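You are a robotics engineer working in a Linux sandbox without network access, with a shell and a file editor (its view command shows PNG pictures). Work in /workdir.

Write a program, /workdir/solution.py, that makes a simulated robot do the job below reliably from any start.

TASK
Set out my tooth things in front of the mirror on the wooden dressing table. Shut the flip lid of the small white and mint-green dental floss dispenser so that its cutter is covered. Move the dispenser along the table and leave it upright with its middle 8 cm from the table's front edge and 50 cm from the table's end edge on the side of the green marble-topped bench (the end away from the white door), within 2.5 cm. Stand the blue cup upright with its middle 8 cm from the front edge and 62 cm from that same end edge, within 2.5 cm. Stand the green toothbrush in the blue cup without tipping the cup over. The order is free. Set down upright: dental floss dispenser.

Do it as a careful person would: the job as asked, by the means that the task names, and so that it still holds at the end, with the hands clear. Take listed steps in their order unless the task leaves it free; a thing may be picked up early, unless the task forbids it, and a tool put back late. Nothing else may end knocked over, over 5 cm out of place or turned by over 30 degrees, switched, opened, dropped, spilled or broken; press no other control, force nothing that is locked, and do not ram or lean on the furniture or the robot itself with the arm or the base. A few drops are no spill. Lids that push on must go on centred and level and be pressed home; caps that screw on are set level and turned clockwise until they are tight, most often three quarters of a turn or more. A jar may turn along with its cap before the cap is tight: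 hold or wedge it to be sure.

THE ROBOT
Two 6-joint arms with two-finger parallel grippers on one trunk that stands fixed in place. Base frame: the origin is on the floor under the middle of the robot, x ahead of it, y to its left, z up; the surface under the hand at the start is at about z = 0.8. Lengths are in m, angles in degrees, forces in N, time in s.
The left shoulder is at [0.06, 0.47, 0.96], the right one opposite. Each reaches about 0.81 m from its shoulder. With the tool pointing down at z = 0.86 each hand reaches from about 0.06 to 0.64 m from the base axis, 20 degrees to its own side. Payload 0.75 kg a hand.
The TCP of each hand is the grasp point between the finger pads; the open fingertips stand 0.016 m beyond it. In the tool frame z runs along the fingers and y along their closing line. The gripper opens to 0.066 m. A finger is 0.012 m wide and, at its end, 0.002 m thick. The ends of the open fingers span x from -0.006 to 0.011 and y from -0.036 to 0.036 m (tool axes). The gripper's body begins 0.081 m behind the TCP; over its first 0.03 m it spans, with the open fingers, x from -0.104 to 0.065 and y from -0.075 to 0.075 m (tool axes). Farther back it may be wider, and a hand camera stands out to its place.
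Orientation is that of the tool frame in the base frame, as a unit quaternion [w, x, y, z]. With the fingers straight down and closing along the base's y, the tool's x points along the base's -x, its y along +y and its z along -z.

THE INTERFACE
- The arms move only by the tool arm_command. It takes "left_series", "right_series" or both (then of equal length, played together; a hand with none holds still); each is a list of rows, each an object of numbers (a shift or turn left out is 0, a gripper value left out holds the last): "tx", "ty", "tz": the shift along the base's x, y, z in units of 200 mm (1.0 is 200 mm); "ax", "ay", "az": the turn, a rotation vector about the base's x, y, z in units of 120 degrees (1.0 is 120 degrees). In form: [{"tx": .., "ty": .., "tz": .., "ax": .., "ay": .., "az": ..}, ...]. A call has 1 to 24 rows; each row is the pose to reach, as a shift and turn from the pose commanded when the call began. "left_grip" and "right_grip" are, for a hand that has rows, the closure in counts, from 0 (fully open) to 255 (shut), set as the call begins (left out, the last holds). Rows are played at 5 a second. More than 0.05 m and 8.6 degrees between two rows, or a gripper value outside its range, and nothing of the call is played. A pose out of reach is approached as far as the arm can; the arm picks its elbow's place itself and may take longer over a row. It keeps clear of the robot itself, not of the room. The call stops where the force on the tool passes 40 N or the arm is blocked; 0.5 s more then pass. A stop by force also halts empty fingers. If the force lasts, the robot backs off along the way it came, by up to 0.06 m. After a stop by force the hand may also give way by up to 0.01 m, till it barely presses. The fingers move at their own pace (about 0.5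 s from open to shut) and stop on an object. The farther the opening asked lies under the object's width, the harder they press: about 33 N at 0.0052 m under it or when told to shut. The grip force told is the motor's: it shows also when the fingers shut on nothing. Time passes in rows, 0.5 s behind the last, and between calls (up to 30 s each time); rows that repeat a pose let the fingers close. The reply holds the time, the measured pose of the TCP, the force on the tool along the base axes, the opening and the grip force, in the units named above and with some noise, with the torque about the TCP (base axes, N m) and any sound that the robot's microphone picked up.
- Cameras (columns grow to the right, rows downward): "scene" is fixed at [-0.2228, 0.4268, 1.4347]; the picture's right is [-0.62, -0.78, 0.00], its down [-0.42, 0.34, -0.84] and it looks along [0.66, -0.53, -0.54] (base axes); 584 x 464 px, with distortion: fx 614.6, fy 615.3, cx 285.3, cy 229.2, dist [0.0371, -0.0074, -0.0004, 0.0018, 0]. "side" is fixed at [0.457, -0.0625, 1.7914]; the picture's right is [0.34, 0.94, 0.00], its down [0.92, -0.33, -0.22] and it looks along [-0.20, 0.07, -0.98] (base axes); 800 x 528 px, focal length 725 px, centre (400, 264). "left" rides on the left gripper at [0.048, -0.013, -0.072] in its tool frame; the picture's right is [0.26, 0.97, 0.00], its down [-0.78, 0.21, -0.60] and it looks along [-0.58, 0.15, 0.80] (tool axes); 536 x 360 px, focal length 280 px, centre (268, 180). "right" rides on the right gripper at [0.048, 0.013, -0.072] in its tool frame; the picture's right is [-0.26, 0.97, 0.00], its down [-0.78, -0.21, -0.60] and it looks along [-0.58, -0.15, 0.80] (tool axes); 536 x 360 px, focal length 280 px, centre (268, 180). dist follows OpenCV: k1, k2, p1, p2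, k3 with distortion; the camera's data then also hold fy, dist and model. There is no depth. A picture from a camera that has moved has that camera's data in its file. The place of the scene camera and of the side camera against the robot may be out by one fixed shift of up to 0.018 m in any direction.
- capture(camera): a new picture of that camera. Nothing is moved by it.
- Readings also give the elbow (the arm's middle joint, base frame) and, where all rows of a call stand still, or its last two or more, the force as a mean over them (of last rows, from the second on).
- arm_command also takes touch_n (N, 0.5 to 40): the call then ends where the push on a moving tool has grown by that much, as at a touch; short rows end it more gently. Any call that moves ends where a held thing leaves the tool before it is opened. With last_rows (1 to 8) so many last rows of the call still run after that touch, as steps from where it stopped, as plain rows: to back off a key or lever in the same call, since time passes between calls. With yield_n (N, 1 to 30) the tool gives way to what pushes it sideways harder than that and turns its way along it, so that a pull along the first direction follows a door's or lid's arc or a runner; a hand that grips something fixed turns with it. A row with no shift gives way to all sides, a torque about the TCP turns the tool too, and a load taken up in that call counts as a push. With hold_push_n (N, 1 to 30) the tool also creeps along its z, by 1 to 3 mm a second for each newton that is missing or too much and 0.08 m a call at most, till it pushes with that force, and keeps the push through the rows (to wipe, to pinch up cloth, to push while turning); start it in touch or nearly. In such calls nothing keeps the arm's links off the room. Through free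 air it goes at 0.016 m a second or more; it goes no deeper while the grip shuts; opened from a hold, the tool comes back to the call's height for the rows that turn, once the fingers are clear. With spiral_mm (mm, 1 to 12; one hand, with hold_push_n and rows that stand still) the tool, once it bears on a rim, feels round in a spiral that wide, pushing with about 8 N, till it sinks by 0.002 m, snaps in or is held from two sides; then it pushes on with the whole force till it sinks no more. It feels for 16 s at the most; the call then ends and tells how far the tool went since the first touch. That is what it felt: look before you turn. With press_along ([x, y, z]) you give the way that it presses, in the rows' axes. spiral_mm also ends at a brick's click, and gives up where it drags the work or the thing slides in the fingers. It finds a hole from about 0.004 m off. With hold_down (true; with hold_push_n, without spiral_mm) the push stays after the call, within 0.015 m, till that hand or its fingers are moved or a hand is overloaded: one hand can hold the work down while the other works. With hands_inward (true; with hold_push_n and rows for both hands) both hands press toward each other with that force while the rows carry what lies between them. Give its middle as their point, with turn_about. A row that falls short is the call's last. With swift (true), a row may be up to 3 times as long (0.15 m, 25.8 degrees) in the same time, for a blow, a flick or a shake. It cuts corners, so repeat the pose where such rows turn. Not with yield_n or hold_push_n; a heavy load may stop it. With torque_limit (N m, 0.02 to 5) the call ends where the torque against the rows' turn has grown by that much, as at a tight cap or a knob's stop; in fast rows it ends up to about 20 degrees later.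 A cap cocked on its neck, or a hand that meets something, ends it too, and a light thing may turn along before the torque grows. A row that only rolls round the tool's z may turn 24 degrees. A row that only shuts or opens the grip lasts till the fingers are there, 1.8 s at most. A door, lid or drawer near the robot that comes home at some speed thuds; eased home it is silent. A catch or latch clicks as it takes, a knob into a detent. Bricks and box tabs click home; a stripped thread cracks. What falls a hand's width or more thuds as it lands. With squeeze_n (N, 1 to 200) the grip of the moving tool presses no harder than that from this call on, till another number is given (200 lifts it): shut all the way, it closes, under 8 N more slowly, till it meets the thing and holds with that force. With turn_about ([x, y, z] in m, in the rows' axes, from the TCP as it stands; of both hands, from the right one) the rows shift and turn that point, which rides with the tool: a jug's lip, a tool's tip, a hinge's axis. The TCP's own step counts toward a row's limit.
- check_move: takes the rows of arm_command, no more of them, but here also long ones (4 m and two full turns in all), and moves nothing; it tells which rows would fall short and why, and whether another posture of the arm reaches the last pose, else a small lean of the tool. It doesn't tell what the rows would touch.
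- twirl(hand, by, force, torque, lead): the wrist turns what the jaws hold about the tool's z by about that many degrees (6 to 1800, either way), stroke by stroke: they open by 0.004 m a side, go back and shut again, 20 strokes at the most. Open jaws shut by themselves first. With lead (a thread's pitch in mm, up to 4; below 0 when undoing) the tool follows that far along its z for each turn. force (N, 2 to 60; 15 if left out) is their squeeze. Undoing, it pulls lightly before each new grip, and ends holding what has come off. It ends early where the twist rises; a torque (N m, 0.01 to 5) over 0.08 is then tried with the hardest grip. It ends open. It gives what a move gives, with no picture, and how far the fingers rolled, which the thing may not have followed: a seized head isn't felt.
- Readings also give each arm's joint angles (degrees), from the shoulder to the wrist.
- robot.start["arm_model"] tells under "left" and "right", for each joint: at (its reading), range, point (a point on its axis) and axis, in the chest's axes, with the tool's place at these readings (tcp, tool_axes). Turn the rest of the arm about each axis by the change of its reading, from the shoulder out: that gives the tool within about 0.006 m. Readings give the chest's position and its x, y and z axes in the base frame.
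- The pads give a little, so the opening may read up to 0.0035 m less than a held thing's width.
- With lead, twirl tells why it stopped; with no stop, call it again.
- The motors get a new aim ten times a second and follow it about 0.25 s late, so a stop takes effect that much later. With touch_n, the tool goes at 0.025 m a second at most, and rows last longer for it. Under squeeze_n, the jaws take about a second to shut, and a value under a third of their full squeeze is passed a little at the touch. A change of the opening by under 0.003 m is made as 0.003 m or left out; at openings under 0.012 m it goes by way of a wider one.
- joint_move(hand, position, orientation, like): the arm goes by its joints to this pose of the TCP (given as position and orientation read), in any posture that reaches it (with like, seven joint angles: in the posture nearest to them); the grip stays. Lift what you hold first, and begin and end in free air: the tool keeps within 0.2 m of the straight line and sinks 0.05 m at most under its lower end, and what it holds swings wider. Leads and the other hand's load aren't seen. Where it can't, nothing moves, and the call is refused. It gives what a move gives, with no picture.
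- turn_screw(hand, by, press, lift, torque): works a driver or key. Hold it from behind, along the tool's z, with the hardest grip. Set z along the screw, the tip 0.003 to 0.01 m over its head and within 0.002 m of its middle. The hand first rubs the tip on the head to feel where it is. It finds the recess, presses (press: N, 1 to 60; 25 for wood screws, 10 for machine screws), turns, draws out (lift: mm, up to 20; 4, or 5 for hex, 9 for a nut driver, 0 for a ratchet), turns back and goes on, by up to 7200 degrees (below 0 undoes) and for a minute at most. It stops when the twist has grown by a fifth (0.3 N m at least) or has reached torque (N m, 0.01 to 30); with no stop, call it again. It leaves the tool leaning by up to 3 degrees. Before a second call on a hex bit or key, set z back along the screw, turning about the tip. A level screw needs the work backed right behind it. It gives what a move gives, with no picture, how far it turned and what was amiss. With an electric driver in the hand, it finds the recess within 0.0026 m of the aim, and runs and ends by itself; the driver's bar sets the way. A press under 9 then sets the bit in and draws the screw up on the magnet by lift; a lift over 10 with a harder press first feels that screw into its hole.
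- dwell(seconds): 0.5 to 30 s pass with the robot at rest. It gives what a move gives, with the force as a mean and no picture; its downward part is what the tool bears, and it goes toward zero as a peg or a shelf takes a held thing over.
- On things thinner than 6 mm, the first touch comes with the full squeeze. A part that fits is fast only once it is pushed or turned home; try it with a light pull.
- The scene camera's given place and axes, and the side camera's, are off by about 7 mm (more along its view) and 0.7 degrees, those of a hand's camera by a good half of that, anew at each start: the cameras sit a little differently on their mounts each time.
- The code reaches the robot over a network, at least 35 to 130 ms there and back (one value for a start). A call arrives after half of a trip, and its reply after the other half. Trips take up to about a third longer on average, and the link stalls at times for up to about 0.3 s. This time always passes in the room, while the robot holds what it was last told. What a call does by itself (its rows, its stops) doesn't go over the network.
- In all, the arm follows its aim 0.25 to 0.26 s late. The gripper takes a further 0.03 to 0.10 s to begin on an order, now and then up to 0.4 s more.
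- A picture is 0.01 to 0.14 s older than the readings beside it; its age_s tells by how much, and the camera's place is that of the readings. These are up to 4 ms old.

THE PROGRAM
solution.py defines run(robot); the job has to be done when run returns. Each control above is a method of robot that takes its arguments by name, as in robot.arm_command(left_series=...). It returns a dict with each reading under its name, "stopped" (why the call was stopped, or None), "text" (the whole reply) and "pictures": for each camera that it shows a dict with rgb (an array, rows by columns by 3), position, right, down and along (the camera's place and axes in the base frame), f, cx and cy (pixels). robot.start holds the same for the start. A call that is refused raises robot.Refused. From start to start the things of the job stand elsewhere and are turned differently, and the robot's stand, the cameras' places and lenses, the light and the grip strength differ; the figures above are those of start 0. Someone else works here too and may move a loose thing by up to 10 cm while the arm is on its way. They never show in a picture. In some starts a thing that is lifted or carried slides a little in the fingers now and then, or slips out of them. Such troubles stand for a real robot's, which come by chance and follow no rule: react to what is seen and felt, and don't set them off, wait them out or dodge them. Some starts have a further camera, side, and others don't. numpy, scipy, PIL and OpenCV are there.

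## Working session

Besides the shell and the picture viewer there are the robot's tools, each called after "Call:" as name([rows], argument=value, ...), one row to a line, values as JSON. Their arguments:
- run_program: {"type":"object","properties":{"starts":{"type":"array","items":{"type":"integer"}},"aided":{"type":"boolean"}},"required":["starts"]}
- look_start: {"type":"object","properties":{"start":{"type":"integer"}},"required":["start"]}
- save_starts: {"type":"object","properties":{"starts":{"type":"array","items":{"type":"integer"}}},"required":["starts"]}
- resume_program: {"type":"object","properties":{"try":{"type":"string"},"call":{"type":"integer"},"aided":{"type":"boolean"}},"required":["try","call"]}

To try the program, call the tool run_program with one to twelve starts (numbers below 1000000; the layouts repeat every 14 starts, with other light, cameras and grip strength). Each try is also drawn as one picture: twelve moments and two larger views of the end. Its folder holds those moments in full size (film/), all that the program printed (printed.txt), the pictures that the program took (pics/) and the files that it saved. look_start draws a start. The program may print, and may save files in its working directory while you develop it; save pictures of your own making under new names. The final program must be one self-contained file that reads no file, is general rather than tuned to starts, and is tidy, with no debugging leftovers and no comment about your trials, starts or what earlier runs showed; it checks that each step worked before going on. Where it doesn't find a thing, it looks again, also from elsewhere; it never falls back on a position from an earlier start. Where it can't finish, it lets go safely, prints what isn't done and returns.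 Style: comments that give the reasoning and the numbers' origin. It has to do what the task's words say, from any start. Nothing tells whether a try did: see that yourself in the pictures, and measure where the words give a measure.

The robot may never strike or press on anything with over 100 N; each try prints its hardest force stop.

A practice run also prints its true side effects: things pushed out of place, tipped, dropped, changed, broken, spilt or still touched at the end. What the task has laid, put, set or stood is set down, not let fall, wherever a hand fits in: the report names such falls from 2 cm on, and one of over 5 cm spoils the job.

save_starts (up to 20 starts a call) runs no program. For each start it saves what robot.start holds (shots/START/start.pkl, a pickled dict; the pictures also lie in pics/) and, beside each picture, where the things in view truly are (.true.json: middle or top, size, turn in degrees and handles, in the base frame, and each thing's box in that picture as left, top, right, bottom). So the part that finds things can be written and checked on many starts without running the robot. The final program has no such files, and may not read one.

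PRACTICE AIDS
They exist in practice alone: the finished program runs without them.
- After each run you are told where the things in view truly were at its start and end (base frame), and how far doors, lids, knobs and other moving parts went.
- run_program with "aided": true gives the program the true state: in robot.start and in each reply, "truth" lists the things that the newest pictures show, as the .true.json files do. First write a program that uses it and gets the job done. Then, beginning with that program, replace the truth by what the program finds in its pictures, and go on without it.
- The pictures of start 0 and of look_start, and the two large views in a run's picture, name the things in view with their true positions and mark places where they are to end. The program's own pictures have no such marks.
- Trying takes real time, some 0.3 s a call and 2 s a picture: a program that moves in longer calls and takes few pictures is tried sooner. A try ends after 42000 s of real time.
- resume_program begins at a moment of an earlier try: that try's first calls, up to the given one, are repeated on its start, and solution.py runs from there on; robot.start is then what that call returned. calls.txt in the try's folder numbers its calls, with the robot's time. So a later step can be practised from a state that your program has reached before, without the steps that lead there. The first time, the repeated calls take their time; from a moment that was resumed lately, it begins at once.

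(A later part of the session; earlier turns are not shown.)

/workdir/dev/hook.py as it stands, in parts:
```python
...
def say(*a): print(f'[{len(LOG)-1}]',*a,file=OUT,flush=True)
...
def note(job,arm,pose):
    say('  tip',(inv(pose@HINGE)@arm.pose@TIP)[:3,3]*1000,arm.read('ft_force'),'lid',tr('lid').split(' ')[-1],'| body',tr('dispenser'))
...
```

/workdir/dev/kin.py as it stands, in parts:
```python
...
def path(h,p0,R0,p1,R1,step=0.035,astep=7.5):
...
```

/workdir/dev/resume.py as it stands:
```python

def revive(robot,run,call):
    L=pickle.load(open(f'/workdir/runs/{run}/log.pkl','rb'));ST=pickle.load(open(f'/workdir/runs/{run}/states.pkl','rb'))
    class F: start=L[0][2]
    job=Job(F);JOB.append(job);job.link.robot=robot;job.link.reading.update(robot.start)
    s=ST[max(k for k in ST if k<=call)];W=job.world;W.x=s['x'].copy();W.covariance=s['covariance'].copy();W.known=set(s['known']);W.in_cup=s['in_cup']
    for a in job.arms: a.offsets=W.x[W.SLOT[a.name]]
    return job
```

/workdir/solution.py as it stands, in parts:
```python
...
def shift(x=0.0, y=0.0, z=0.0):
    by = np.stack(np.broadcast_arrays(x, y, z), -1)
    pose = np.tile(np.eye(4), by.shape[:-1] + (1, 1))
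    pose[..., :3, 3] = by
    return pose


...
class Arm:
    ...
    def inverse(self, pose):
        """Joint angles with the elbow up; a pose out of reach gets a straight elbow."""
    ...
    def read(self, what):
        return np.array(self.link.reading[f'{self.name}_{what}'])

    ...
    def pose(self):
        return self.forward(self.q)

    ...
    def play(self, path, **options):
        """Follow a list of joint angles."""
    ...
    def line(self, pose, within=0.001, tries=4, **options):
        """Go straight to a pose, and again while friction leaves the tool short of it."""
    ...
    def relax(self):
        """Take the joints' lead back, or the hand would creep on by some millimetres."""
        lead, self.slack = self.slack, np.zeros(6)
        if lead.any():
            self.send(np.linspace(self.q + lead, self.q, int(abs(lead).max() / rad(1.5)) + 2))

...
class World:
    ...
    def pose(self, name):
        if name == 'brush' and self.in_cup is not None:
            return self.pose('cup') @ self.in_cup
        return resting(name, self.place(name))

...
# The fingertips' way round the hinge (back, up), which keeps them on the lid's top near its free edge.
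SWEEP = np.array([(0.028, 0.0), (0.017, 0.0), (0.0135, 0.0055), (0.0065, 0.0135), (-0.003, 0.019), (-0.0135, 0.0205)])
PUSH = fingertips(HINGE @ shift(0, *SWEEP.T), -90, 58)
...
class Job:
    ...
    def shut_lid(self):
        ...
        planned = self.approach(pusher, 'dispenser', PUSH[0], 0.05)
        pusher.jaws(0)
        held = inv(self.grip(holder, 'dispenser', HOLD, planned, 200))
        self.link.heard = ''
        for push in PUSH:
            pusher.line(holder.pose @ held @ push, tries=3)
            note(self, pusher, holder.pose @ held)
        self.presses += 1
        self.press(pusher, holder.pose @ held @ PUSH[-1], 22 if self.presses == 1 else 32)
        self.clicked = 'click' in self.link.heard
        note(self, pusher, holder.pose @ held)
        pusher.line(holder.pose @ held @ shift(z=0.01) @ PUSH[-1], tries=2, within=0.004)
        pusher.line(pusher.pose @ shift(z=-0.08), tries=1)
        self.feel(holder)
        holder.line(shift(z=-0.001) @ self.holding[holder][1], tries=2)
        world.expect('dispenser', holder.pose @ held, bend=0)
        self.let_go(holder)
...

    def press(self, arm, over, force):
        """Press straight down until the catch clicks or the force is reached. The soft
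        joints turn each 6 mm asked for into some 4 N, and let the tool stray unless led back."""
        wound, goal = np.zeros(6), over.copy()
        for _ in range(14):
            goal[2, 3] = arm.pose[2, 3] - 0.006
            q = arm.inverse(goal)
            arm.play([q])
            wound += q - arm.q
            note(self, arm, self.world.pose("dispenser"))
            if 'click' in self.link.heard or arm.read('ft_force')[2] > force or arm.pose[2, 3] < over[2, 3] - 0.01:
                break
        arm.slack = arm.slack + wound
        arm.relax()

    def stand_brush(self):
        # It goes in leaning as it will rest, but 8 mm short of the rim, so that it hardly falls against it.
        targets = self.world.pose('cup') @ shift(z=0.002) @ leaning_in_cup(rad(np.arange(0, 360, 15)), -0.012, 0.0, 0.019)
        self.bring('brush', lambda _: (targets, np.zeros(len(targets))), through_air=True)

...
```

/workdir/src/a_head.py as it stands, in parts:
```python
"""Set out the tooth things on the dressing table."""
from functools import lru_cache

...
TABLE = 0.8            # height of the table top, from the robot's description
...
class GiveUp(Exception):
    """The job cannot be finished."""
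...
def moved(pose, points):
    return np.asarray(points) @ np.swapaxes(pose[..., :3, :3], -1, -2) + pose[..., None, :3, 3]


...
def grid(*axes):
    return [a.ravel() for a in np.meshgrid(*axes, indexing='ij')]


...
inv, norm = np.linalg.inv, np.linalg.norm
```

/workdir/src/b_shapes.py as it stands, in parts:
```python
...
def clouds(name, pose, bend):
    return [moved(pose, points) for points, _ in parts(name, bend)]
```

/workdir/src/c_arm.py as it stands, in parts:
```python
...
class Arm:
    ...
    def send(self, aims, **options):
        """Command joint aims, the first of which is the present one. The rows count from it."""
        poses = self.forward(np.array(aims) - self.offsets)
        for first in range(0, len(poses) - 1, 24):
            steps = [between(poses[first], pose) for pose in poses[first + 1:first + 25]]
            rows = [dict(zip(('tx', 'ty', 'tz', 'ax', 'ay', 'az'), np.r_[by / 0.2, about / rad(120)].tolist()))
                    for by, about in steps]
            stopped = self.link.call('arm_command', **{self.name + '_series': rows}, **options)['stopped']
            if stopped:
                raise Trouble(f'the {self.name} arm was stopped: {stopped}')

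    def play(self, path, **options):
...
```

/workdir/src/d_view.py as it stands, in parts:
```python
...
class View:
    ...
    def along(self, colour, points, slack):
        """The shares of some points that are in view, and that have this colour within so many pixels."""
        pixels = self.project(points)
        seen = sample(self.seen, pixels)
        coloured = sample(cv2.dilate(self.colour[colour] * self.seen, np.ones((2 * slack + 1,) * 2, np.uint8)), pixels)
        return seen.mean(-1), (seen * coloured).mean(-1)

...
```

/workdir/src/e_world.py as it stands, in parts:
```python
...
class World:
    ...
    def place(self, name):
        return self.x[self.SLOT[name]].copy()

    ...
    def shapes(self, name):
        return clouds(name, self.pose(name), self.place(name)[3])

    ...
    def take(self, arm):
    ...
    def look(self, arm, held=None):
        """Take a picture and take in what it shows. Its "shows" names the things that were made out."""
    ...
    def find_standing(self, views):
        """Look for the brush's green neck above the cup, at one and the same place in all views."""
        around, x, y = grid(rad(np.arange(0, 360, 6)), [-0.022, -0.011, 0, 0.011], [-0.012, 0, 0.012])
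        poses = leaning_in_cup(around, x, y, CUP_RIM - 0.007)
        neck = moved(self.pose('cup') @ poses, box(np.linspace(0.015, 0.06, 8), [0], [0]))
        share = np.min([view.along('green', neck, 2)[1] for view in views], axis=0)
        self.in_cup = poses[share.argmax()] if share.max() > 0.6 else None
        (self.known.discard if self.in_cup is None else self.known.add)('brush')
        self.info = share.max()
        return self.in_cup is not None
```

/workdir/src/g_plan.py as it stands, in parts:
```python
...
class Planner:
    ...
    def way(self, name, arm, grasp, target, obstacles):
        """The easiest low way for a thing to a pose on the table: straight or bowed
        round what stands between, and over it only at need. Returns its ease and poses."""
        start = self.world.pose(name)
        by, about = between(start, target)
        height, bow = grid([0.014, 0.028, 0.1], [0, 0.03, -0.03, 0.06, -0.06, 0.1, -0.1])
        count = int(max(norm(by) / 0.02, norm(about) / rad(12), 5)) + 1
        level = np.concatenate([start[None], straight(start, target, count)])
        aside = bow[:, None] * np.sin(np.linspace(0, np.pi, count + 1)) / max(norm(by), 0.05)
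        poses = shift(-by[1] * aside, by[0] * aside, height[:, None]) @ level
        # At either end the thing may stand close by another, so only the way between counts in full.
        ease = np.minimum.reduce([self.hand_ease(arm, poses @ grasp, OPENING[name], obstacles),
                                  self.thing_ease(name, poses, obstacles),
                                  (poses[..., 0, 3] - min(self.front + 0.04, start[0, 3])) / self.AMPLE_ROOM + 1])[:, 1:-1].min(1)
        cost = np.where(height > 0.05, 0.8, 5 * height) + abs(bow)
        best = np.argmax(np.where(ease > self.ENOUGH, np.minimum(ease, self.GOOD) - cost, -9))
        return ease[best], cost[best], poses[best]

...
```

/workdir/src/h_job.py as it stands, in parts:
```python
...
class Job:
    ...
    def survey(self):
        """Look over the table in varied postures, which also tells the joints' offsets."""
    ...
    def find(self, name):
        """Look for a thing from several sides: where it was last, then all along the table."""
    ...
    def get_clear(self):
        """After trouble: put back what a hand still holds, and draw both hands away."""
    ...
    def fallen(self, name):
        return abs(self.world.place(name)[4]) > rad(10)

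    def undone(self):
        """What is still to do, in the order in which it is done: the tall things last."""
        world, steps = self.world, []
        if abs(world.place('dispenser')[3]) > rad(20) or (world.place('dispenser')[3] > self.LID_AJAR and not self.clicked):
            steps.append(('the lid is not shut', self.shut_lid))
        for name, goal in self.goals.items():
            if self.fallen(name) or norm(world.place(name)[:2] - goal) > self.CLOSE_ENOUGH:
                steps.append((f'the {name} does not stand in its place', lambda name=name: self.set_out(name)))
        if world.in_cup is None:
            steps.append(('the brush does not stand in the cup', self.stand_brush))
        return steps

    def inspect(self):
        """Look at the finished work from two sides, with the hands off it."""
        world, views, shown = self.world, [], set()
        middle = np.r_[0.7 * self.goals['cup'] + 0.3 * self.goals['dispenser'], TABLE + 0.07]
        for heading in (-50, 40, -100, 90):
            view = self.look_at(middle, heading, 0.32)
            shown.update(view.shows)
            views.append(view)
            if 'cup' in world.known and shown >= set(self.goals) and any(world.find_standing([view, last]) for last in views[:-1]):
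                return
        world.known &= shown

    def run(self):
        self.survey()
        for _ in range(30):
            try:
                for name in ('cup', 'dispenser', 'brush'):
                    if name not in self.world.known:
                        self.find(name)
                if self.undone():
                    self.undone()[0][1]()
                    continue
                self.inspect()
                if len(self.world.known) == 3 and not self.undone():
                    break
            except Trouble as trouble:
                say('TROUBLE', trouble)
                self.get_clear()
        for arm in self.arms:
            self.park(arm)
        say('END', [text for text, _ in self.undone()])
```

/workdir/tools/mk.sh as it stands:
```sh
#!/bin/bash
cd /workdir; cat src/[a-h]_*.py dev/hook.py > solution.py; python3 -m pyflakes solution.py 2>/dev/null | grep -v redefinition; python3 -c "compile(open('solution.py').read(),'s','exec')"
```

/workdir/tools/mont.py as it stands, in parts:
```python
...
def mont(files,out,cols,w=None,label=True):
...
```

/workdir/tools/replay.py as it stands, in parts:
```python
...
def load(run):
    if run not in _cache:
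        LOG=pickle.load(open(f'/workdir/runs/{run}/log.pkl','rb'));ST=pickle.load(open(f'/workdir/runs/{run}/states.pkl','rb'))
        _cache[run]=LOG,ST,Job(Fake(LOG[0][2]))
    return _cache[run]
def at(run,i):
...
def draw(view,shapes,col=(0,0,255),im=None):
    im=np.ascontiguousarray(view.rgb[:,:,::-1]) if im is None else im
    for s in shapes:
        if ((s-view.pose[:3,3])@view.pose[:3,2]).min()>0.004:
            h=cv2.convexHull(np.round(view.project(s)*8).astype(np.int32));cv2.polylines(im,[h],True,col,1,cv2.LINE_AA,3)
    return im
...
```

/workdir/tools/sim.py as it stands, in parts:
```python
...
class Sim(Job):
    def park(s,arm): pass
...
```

```bash
cd /workdir; d=$(ls -d runs/014*); cat $d/dev.txt | cut -c1-130; tail -5 $d/printed.txt
```

```text
[-1] y -11
[5]   tip [ -0.3 -10.3  19.2] [-9.7  9.0  5.0] lid 12.8 | body [0.37, 0.037, 0.82] 0.0 0
[6]   tip [  2.3 -12.6  20.3] [-10.1   7.4   8.1] lid 12.1 | body [0.37, 0.037, 0.82] 0.0 0
[7]   tip [  1.5 -12.8  19.4] [ 2.0 -1.7  9.7] lid 11.7 | body [0.371, 0.036, 0.819] 0.0 0
[8]   tip [  0.9 -12.1  17.4] [ 4.5 -1.9 12.2] lid 11.2 | body [0.37, 0.036, 0.818] 0.0 0
[9]   tip [  2.5 -11.6  17.1] [  5.5   0.9  16.0] lid 10.6 | body [0.37, 0.036, 0.818] 0.0 0
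[10]   tip [  3.0 -12.1  17.1] [-5.6  8.9 20.6] lid 10.4 | body [0.37, 0.036, 0.818] 0.0 0
[11] y -13
[15]   tip [  1.0 -12.0  20.0] [-8.1  5.6  5.1] lid 12.7 | body [0.371, 0.036, 0.818] 0.0 0
[16]   tip [  1.5 -12.6  18.5] [-9.9  7.4  7.0] lid 12.3 | body [0.37, 0.036, 0.818] 0.0 0
[17]   tip [  1.9 -14.1  17.7] [-9.2  8.9 10.4] lid 11.4 | body [0.37, 0.036, 0.818] 0.0 0
[18]   tip [  1.9 -14.2  17.4] [-2.5  3.3 13.1] lid 10.2 | body [0.37, 0.036, 0.818] 0.0 0
[19]   tip [  1.6 -14.7  17.5] [-2.6  6.2 18.4] lid 9.3 | body [0.37, 0.036, 0.818] 0.0 0
[20]   tip [  1.2 -14.9  17.2] [-3.6  6.0 22.6] lid 8.3 | body [0.37, 0.036, 0.818] 0.0 0
[21] y -17
[26]   tip [  0.0 -15.5  19.6] [ 0.1 -2.6  5.6] lid 12.8 | body [0.37, 0.036, 0.818] 0.0 0
[27]   tip [  1.3 -18.2  19.5] [ 1.9 -0.8  7.5] lid 11.8 | body [0.37, 0.036, 0.818] 0.0 0
[28]   tip [  1.3 -18.6  18.7] [-6.6  6.2 10.2] lid 10.6 | body [0.37, 0.036, 0.818] 0.0 0
[29]   tip [  1.5 -19.1  18.4] [-8.4  8.4 11.9] lid 9.6 | body [0.37, 0.036, 0.818] 0.0 0
[30]   tip [  1.6 -19.0  17.9] [  0.0   0.7  17.6] lid 7.7 | body [0.37, 0.036, 0.818] 0.0 0
[31] HEARD click
[31]   tip [  0.7 -18.3  16.2] [ 3.3 -2.6 19.1] lid 0.6 | body [0.37, 0.036, 0.818] 0.0 0
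```

```bash
cd /workdir; python3 - <<'EOF'
import sys;sys.path.insert(0,'tools');from ed import *
cut('h_job','    def press(','    def stand_brush(','''    def press(self, arm, dispenser, force):
        """Press the lid down until its catch clicks or the force is reached.

        The soft joints turn each 6 mm asked for into some 4 N. The fingertips edge
        forwards meanwhile: a backward drag would halve their lever about the hinge."""
        wound = np.zeros(6)
        for step in range(1, 13):
            goal = dispenser @ shift(y=-0.0007 * step) @ PUSH[-1]
            sunk = goal[2, 3] - arm.pose[2, 3]
            if 'click' in self.link.heard or arm.read('ft_force')[2] > force or sunk > 0.01:
                break
            q = arm.inverse(shift(z=-sunk - 0.006) @ goal)
            arm.play([q])
            wound += q - arm.q
            note(self, arm, dispenser)
        arm.slack = arm.slack + wound
        arm.relax()

''')
sub('h_job','self.press(pusher, holder.pose @ held @ PUSH[-1], 22 if self.presses == 1 else 32)','self.press(pusher, holder.pose @ held, 26 if self.presses == 1 else 34)')
sub('g_plan','(-0.0135, 0.0205)','(-0.0145, 0.0205)')
EOF
cat > dev/e7.py <<'EOF'

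def run(robot):
    r,c={0.037:('013_start5',145),-0.003:('013_start11',136),-0.001:('013_start11',95)}[[t for t in robot.start['truth'] if t['name']=='dental floss box'][0]['centre'][1]]
    job=revive(robot,r,c);arm=job.arms[0];D=job.world.pose('dispenser');D[2,3]+=0.001
    over=D@PUSH[-1]
    arm.line(shift(z=0.004,y=0.004)@over,tries=3);arm.line(over,tries=2)
    note(job,arm,D)
    job.press(arm,D,34)
    note(job,arm,D)
EOF
cat src/[a-h]_*.py dev/hook.py dev/resume.py dev/e7.py > solution.py; grep -e '  tip' runs/013_start11/dev.txt | head -7
```

```text
[82]   tip [ 0.6 28.9 -1.8] [-3.3  2.6 -8.9] lid 110.1 | body [0.33, -0.003, 0.819] 0.0 0
[85]   tip [-1.0 16.1 -1.7] [ 9.0 -6.3 -9.3] lid 99.4 | body [0.33, -0.003, 0.819] 0.0 0
[87]   tip [  0.0  13.2   5.5] [-1.3  3.3 -8.6] lid 73.5 | body [0.33, -0.003, 0.819] 0.0 0
[89]   tip [-0.4  6.0 13.9] [ 0.5  1.8 -8.7] lid 50.6 | body [0.331, -0.003, 0.819] 0.0 0
[90]   tip [-1.0 -2.3 18.6] [-7.6 10.0  1.0] lid 28.8 | body [0.331, -0.003, 0.819] 0.0 0
[93]   tip [  1.5 -14.8  22.1] [ 1.0 -3.4  6.3] lid 28.0 | body [0.331, -0.003, 0.819] 0.0 0
[94]   tip [  0.4 -15.2  21.3] [ 3.5 -6.6  8.2] lid 24.7 | body [0.33, -0.003, 0.819] 0.0 0
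```

Call:
resume_program(try="013_start5", call=145, aided=true)

```text
start 5: the program ran to its end; ended at 220 s after 11 calls; force stops 0; side effects: floss4 is still touched; picture: runs/015_start5/film.png
truly, at the start (base frame, m): dental floss box lid middle [0.371, -0.114, 0.842], turned to 110.0 degrees (shut 0.0, open 130.0); dental floss box middle [0.357, -0.105, 0.818], turned -124.0 degrees; dressing table top [0.362, -0.11, 0.8], turned -90.0 degrees; rinse cup middle [0.44, -0.148, 0.843], turned -110.0 degrees; toothbrush middle [0.438, 0.137, 0.808], turned -85.0 degrees; curling iron switch middle [0.396, -0.28, 0.841], slid to 0.0 (shut 0.0, open 0.022); curling iron middle [0.513, -0.28, 0.821], turned 0.0 degrees; nail polish bottle cap middle [0.574, -0.128, 0.855], turned -85.0 degrees; mirror face middle [0.623, 0.05, 1.035], turned to 0.0 degrees (shut 0.0, open 40.0); nail polish bottle cap middle [0.574, -0.092, 0.855], turned -82.0 degrees; curling iron clamp middle [0.546, -0.28, 0.844], turned to -0.0 degrees (shut 0.0, open 25.0); nail polish bottle middle [0.574, -0.128, 0.825], turned -85.0 degrees; nail polish bottle cap middle [0.61, -0.128, 0.855], turned -81.0 degrees; nail polish bottle middle [0.574, -0.092, 0.825], turned -82.0 degrees; nail polish bottle cap middle [0.61, -0.093, 0.855], turned -94.0 degrees; hair wax jar lid middle [0.4, 0.332, 0.843], turned -91.0 degrees
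truly, at the end (base frame, m): dental floss box lid middle [0.371, 0.036, 0.842], turned to -0.0 degrees (shut 0.0, open 130.0); dental floss box middle [0.371, 0.036, 0.818], turned 0.0 degrees; dressing table top [0.362, -0.11, 0.8], turned -90.0 degrees; rinse cup middle [0.44, -0.148, 0.843], turned -110.0 degrees; toothbrush middle [0.438, 0.137, 0.808], turned -85.0 degrees; lighted mirror dial middle [0.586, 0.05, 0.835], turned to 0.0 degrees (shut 0.0, open 120.0); nail polish bottle middle [0.574, -0.092, 0.825], turned -82.0 degrees; nail polish bottle cap middle [0.574, -0.092, 0.855], turned -82.0 degrees; lighted mirror middle [0.622, 0.05, 0.918], turned -90.0 degrees; nail polish bottle middle [0.574, -0.128, 0.825], turned -85.0 degrees; nail polish bottle cap middle [0.574, -0.128, 0.855], turned -85.0 degrees; nail polish bottle middle [0.61, -0.093, 0.825], turned -94.0 degrees; nail polish bottle cap middle [0.61, -0.093, 0.855], turned -94.0 degrees; nail polish bottle middle [0.61, -0.128, 0.825], turned -81.0 degrees; nail polish bottle cap middle [0.61, -0.128, 0.855], turned -81.0 degrees; hair wax jar lid middle [0.4, 0.332, 0.843], turned -91.0 degrees
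truly, parts that move: dental floss box lid turns from 0 (shut) to 130 (open) degrees: 110 at the start, -0 to 110 on the way, -0 at the end; curling iron switch slides from 0 (shut) to 22 (open) mm: 0 at the start, 0 to 0 on the way, 0 at the end; mirror face turns from 0 (shut) to 40 (open) degrees: 0 at the start, 0 to 0 on the way, 0 at the end; curling iron clamp turns from 0 (shut) to 25 (open) degrees: -0 at the start, -0 to -0 on the way, -0 at the end; lighted mirror dial turns from 0 (shut) to 120 (open) degrees: 0 at the start, 0 to 0 on the way, 0 at the end
```

```bash
cd /workdir; d=$(ls -d runs/015*); cat $d/dev.txt | cut -c1-130; tail -5 $d/printed.txt
```

```text
[5]   tip [ -0.8 -14.6  20.1] [-9.7 10.9  3.9] lid 12.5 | body [0.37, 0.037, 0.82] 0.0 0
[6]   tip [  2.4 -16.1  19.6] [-9.9  6.8  7.7] lid 11.7 | body [0.371, 0.036, 0.82] 0.0 0
[7]   tip [  0.8 -16.8  17.5] [-0.8  1.0 11.5] lid 10.9 | body [0.371, 0.036, 0.818] 0.0 0
[8]   tip [  0.8 -16.8  17.1] [-8.3  8.9 13.7] lid 9.8 | body [0.371, 0.036, 0.818] 0.0 0
[9]   tip [  2.5 -19.0  17.0] [-1.9  6.1 18.4] lid 8.7 | body [0.371, 0.036, 0.818] 0.0 0
[10] HEARD click
[10]   tip [  0.9 -22.4  15.1] [-9.0  8.4 19.3] lid -0.0 | body [0.371, 0.036, 0.818] 0.0 0
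[11]   tip [  1.3 -23.0  15.9] [-9.3  6.5  2.8] lid -0.0 | body [0.371, 0.036, 0.818] 0.0 0
```

```bash
cd /workdir; awk -F'[][]' '$2>=176 && $2<=197 || $2>=230' runs/013_start11/dev.txt | cut -c1-250; python3 tools/replay.py 013_start11 182 236 242 2>&1 | cut -c1-150; grep capture runs/013_start11/calls.txt | tail -7
```

```text
    dispenser [321.3 -67.1  93.0 110.4  -0.0] [0.317, -0.07, 0.818] 93.0 0 
[177]  look left 0s  dispenser [356.3  60.2   0.3  -6.7   0.0] [0.351, 0.058, 0.818] 0.0 0 | brush [ 442.7   86.2  248.3    2.9    0.0] [0.436, 0.083, 0.808] -112.0 0
[177] == set_out cup
[177] plan cup 1s right head 180 tilt 4 to [356.0 -58.0 800.0   0.0] lift 14
[182]  look right 1s lost:{'cup'} 
[182] TROUBLE the cup is not where it was
[184] == find cup
[188]  look right 0s  cup [ 503.4 -126.9    0.0    0.0    0.0] [0.498, -0.128, 0.843] 4.0 0 | dispenser [356.3  60.2   0.2  -6.5   0.0] [0.351, 0.058, 0.818] 0.0 0 | brush [ 442.7   86.1  248.3    2.8    0.0] [0.436, 0.083, 0.808] -112.0 0
[188] == set_out cup
[188] plan cup 0s right head -20 tilt 4 to [356.0 -58.0 800.0   0.0] lift 14
[192]  look right 0s  cup [ 503.4 -127.6    0.0    0.0    0.0] [0.498, -0.128, 0.843] 4.0 0
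[194]  look right 1s  cup [ 503.5 -127.8    0.0    0.0    0.0] [0.498, -0.128, 0.843] 4.0 0
[197] grip right cup gap 0.0036 err [-0.1  0.2  0.8]
[233] == inspect
[237]  look left 1s  cup [355.5 -58.4  -0.0   0.0  -0.0] [0.35, -0.061, 0.843] 4.0 0
[242]  look right 0s  cup [355.5 -58.6  -0.0   0.0   0.0] [0.35, -0.061, 0.843] 4.0 0 | dispenser [355.2  60.7   0.3  -6.0   0.0] [0.351, 0.058, 0.818] 0.0 0
[242] standing True 0.6640625 [0.343, -0.084, 0.888] -110.0 60
[243] END []
182 cup False [[ 0.84  0.   -0.04  0.44 -0.19  0.    0.    0.  ]
 [ 0.63  0.8   0.57  0.5  -0.13  0.    0.    0.  ]
 [ 0.63  0.48  0.6   0.5  -0.15  3.1   0.    1.52]]
182 dispenser False []
182 brush False [[ 0.5   0.55  0.35  0.45  0.1   1.18  0.02  0.  ]
 [ 0.52  0.54  0.33  0.45  0.1   1.18  0.    0.  ]
 [ 0.52  0.63  0.32  0.45  0.11  1.19 -0.    0.  ]]
[] {'brush', 'dispenser'}
Traceback (most recent call last):
  File "/workdir/tools/replay.py", line 41, in <module>
    job,W,arm=at(run,int(a))
              ~~^^^^^^^^^^^^
  File "/workdir/tools/replay.py", line 19, in at
    W=job.world;s=ST[i];W.x=s['x'].copy();W.covariance=s['covariance'].copy();W.known=set(s['known']);W.in_cup=s['in_cup']
                  ~~^^^
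KeyError: 236
214 317.6 s capture
216 319.4 s capture
220 322.9 s capture
224 329.4 s capture
229 334.0 s capture
237 346.2 s capture
242 356.9 s capture
```

```bash
cd /workdir; python3 - <<'EOF'
import sys
exec(open('/workdir/tools/replay.py').read().split("if __name__")[0])
ims=[]
for run,calls in (('013_start11',(220,224,229,237,242)),('013_start0',None),('013_start2',None)):
    LOG,ST,_=load(run);calls=calls or sorted(ST)[-5:]
    for i in calls:
        job,W,arm=at(run,i);v=W.take(arm);ims.append(draw(v,[s for n in W.known for s in W.shapes(n)]))
mont(ims,'view/a.png',5,w=380)
EOF
```

```text
(no output)
```

View /workdir/view/a.png

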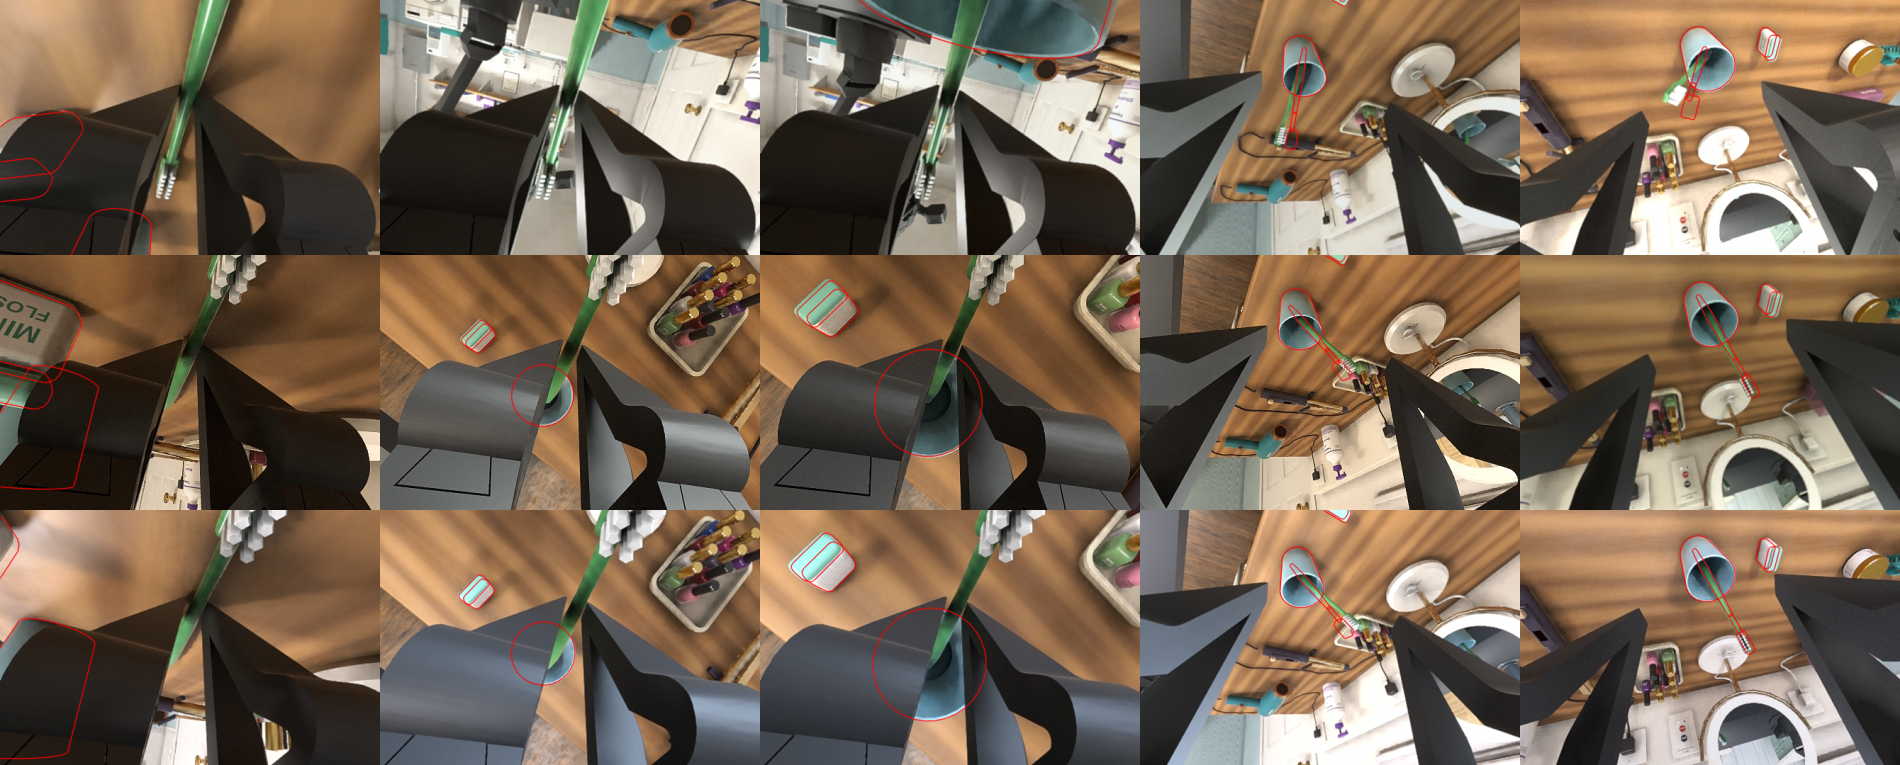

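```bash
cd /workdir; python3 - <<'EOF'
import sys;sys.path.insert(0,'tools');from ed import *
sub('e_world',"around, x, y = grid(rad(np.arange(0, 360, 6)), [-0.022, -0.011, 0, 0.011], [-0.012, 0, 0.012])","around, x, y = grid(rad(np.arange(0, 360, 4)), np.arange(-0.024, 0.013, 0.006), np.arange(-0.018, 0.019, 0.006))")
sub('e_world',"view.along('green', neck, 2)","view.along('green', neck, 3)")
sub('g_plan',"""        poses = shift(-by[1] * aside, by[0] * aside, height[:, None]) @ level
""","""        lowest = moved(level, np.vstack(clouds(name, np.eye(4), self.world.place(name)[3])))[..., 2].min(1)
        poses = shift(-by[1] * aside, by[0] * aside, height[:, None] + TABLE - lowest) @ level
""")
cut('h_job','    def undone(','    def inspect(','''    def undone(self):
        """What is still to do, in the order in which it is done: the tall things last."""
        world, steps = self.world, {}
        if abs(world.place('dispenser')[3]) > (rad(20) if self.clicked else self.LID_AJAR):
            if self.clicked or world.place('dispenser')[3] > 0:
                steps["the dispenser's lid is not shut"] = self.shut_lid
        for name, goal in self.goals.items():
            if self.fallen(name) or norm(world.place(name)[:2] - goal) > self.CLOSE_ENOUGH:
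                steps[f'the {name} does not stand in its place'] = partial(self.set_out, name)
        if world.in_cup is None:
            steps['the brush does not stand in the cup'] = self.stand_brush
        return steps

''')
sub('h_job','''        if abs(world.place('dispenser')[3]) > (rad(20) if self.clicked else self.LID_AJAR):
            if self.clicked or world.place('dispenser')[3] > 0:
                steps["the dispenser's lid is not shut"] = self.shut_lid
''','''        if world.place('dispenser')[3] > (rad(20) if self.clicked else self.LID_AJAR):
            steps["the dispenser's lid is not shut"] = self.shut_lid
''')
sub('a_head','import lru_cache','import lru_cache, partial')
sub('a_head','from functools','from collections import Counter\nfrom functools')
cut('h_job','    def run(self):',None,'''    def work(self):
        """Do the first thing that is not done, again and again, until a last look finds nothing left."""
        tries, troubled = Counter(), False
        for _ in range(40):
            try:
                if troubled:
                    self.get_clear()
                troubled = False
                for name in ('cup', 'dispenser', 'brush'):
                    if name not in self.world.known:
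                        self.find(name)
                steps = [step for step in self.undone().items() if tries[step[0]] < 9]
                if steps:
                    tries[steps[0][0]] += 1
                    steps[0][1]()
                    continue
                before = set(self.undone())
                self.inspect()
                if len(self.world.known) == 3 and set(self.undone()) <= before:
                    return
            except Trouble as trouble:
                say('TROUBLE', trouble)
                troubled = True
        raise GiveUp('things kept going wrong')

    def run(self):
        self.survey()
        self.work()
        for arm in self.arms:
            self.park(arm)
        say('END', list(self.undone()))


''')
sub('c_arm','''            if stopped:
''','''            if stopped:
                self.slack = np.zeros(6)
''')
EOF
bash tools/mk.sh; cat tools/sim.py | head -60; python3 - <<'EOF'
exec(open('/workdir/tools/replay.py').read().split("if __name__")[0])
for run in ('013_start11','013_start0','013_start2'):
    LOG,ST,_=load(run);vs=[]
    for i in sorted(ST)[-2:]:
        job,W,arm=at(run,i);vs.append(W.look(arm))
    print(W.find_standing(vs),W.info,W.pose('brush')[:3,3])
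EOF
```

```text
# offline planning on true layouts; seeds >= 14 have one thing moved by up to 10 cm
import sys,pickle,time,glob,json
exec(''.join(open(f).read() for f in sorted(glob.glob('src/[a-h]_*.py'))))
np.set_printoptions(precision=0,suppress=True,linewidth=220,floatmode='fixed',sign=' ')
NAMES={'cup':'rinse cup','dispenser':'dental floss box','brush':'toothbrush'}
def _pl(P): return '%.0f,%.0f,%.0f'%(*P[:2,3]*1000,np.degrees(np.arctan2(P[1,0],P[0,0])))
def _tool(P): return '%.0f/%.0f'%(np.degrees(np.arctan2(P[1,2],P[0,2])),np.degrees(np.arccos(np.clip(-P[2,2],-1,1))))
class R: pass
class Sim(Job):
    def park(s,arm): pass
    def carry(s,name,arm,grasp,target,way):
        if way is None: print(' BRUSH',arm.name[0],_tool(s.world.pose(name)@grasp),_tool(target@grasp),end=';');s.world.in_cup=inv(s.world.pose('cup'))@target;return
        print(' ',name[0],arm.name[0],_tool(s.world.pose(name)@grasp),_pl(target),'h%d'%round((way[-1,2,3]-target[2,3])*1000),end=';');s.world.expect(name,target)
    def approach(s,arm,name,grasp,gap):
        print(' LID',arm.name[0],end=';');s.world.x[31]=0
        raise StopIteration
def setup(seed):
    s=seed%14;T={}
    for f in glob.glob(f'shots/{s}/pics/*.true.json'):
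        for t in json.load(open(f))['things']: T[t['name']]=t
    top=T['dressing table']['top'];f,e=top[0]-.092,top[1]+.72
    r=R();r.start=pickle.load(open(f'shots/{s}/start.pkl','rb'));J=Sim(r);W=J.world
    for n in NAMES: W.reset(n,np.r_[T[NAMES[n]]['centre'][:2],rad(T[NAMES[n]]['yaw']),rad(110)*(n=='dispenser'),0],.001);W.known.add(n)
    C=np.load('view/clutter.npy')+[f,e,0]
    J.planner=Planner(W,f,C);J.goals={name: np.array([f + d, e - a]) for name, (d, a) in J.GOALS.items()}
    print(seed,end=':')
    if seed>=14:
        g=np.random.default_rng(seed);n=list(NAMES)[g.integers(3)];p=W.place(n)
        while True:
            a=g.uniform(0,6.28);W.x[W.SLOT[n]]=p+np.r_[g.uniform(.04,.1)*np.array([np.cos(a),np.sin(a)]),g.uniform(-.5,.5),0,0]
            if J.planner.thing_ease(n,W.pose(n)[None],J.planner.obstacles(n))[0]>.5 and np.vstack(W.shapes(n))[:,0].min()>f+.005: break
        print(' moved',n[0],_pl(W.pose(n)),end=' |')
    return J
if __name__=='__main__':
  for seed in map(int,sys.argv[1:]):
    J=setup(seed);t=time.time()
    for _ in range(12):
        try:
            if not J.undone(): break
            J.undone()[0][1]()
        except StopIteration: pass
        except Trouble as x: print('  FAIL',x,end='');break
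    else: print(' FAIL loop',end='')
    print(' %.0fs'%(time.time()-t),flush=True)
True 0.75 [ 0.35 -0.09  0.88]
True 1.0 [0.38 0.05 0.89]
True 1.0 [0.38 0.04 0.89]
```

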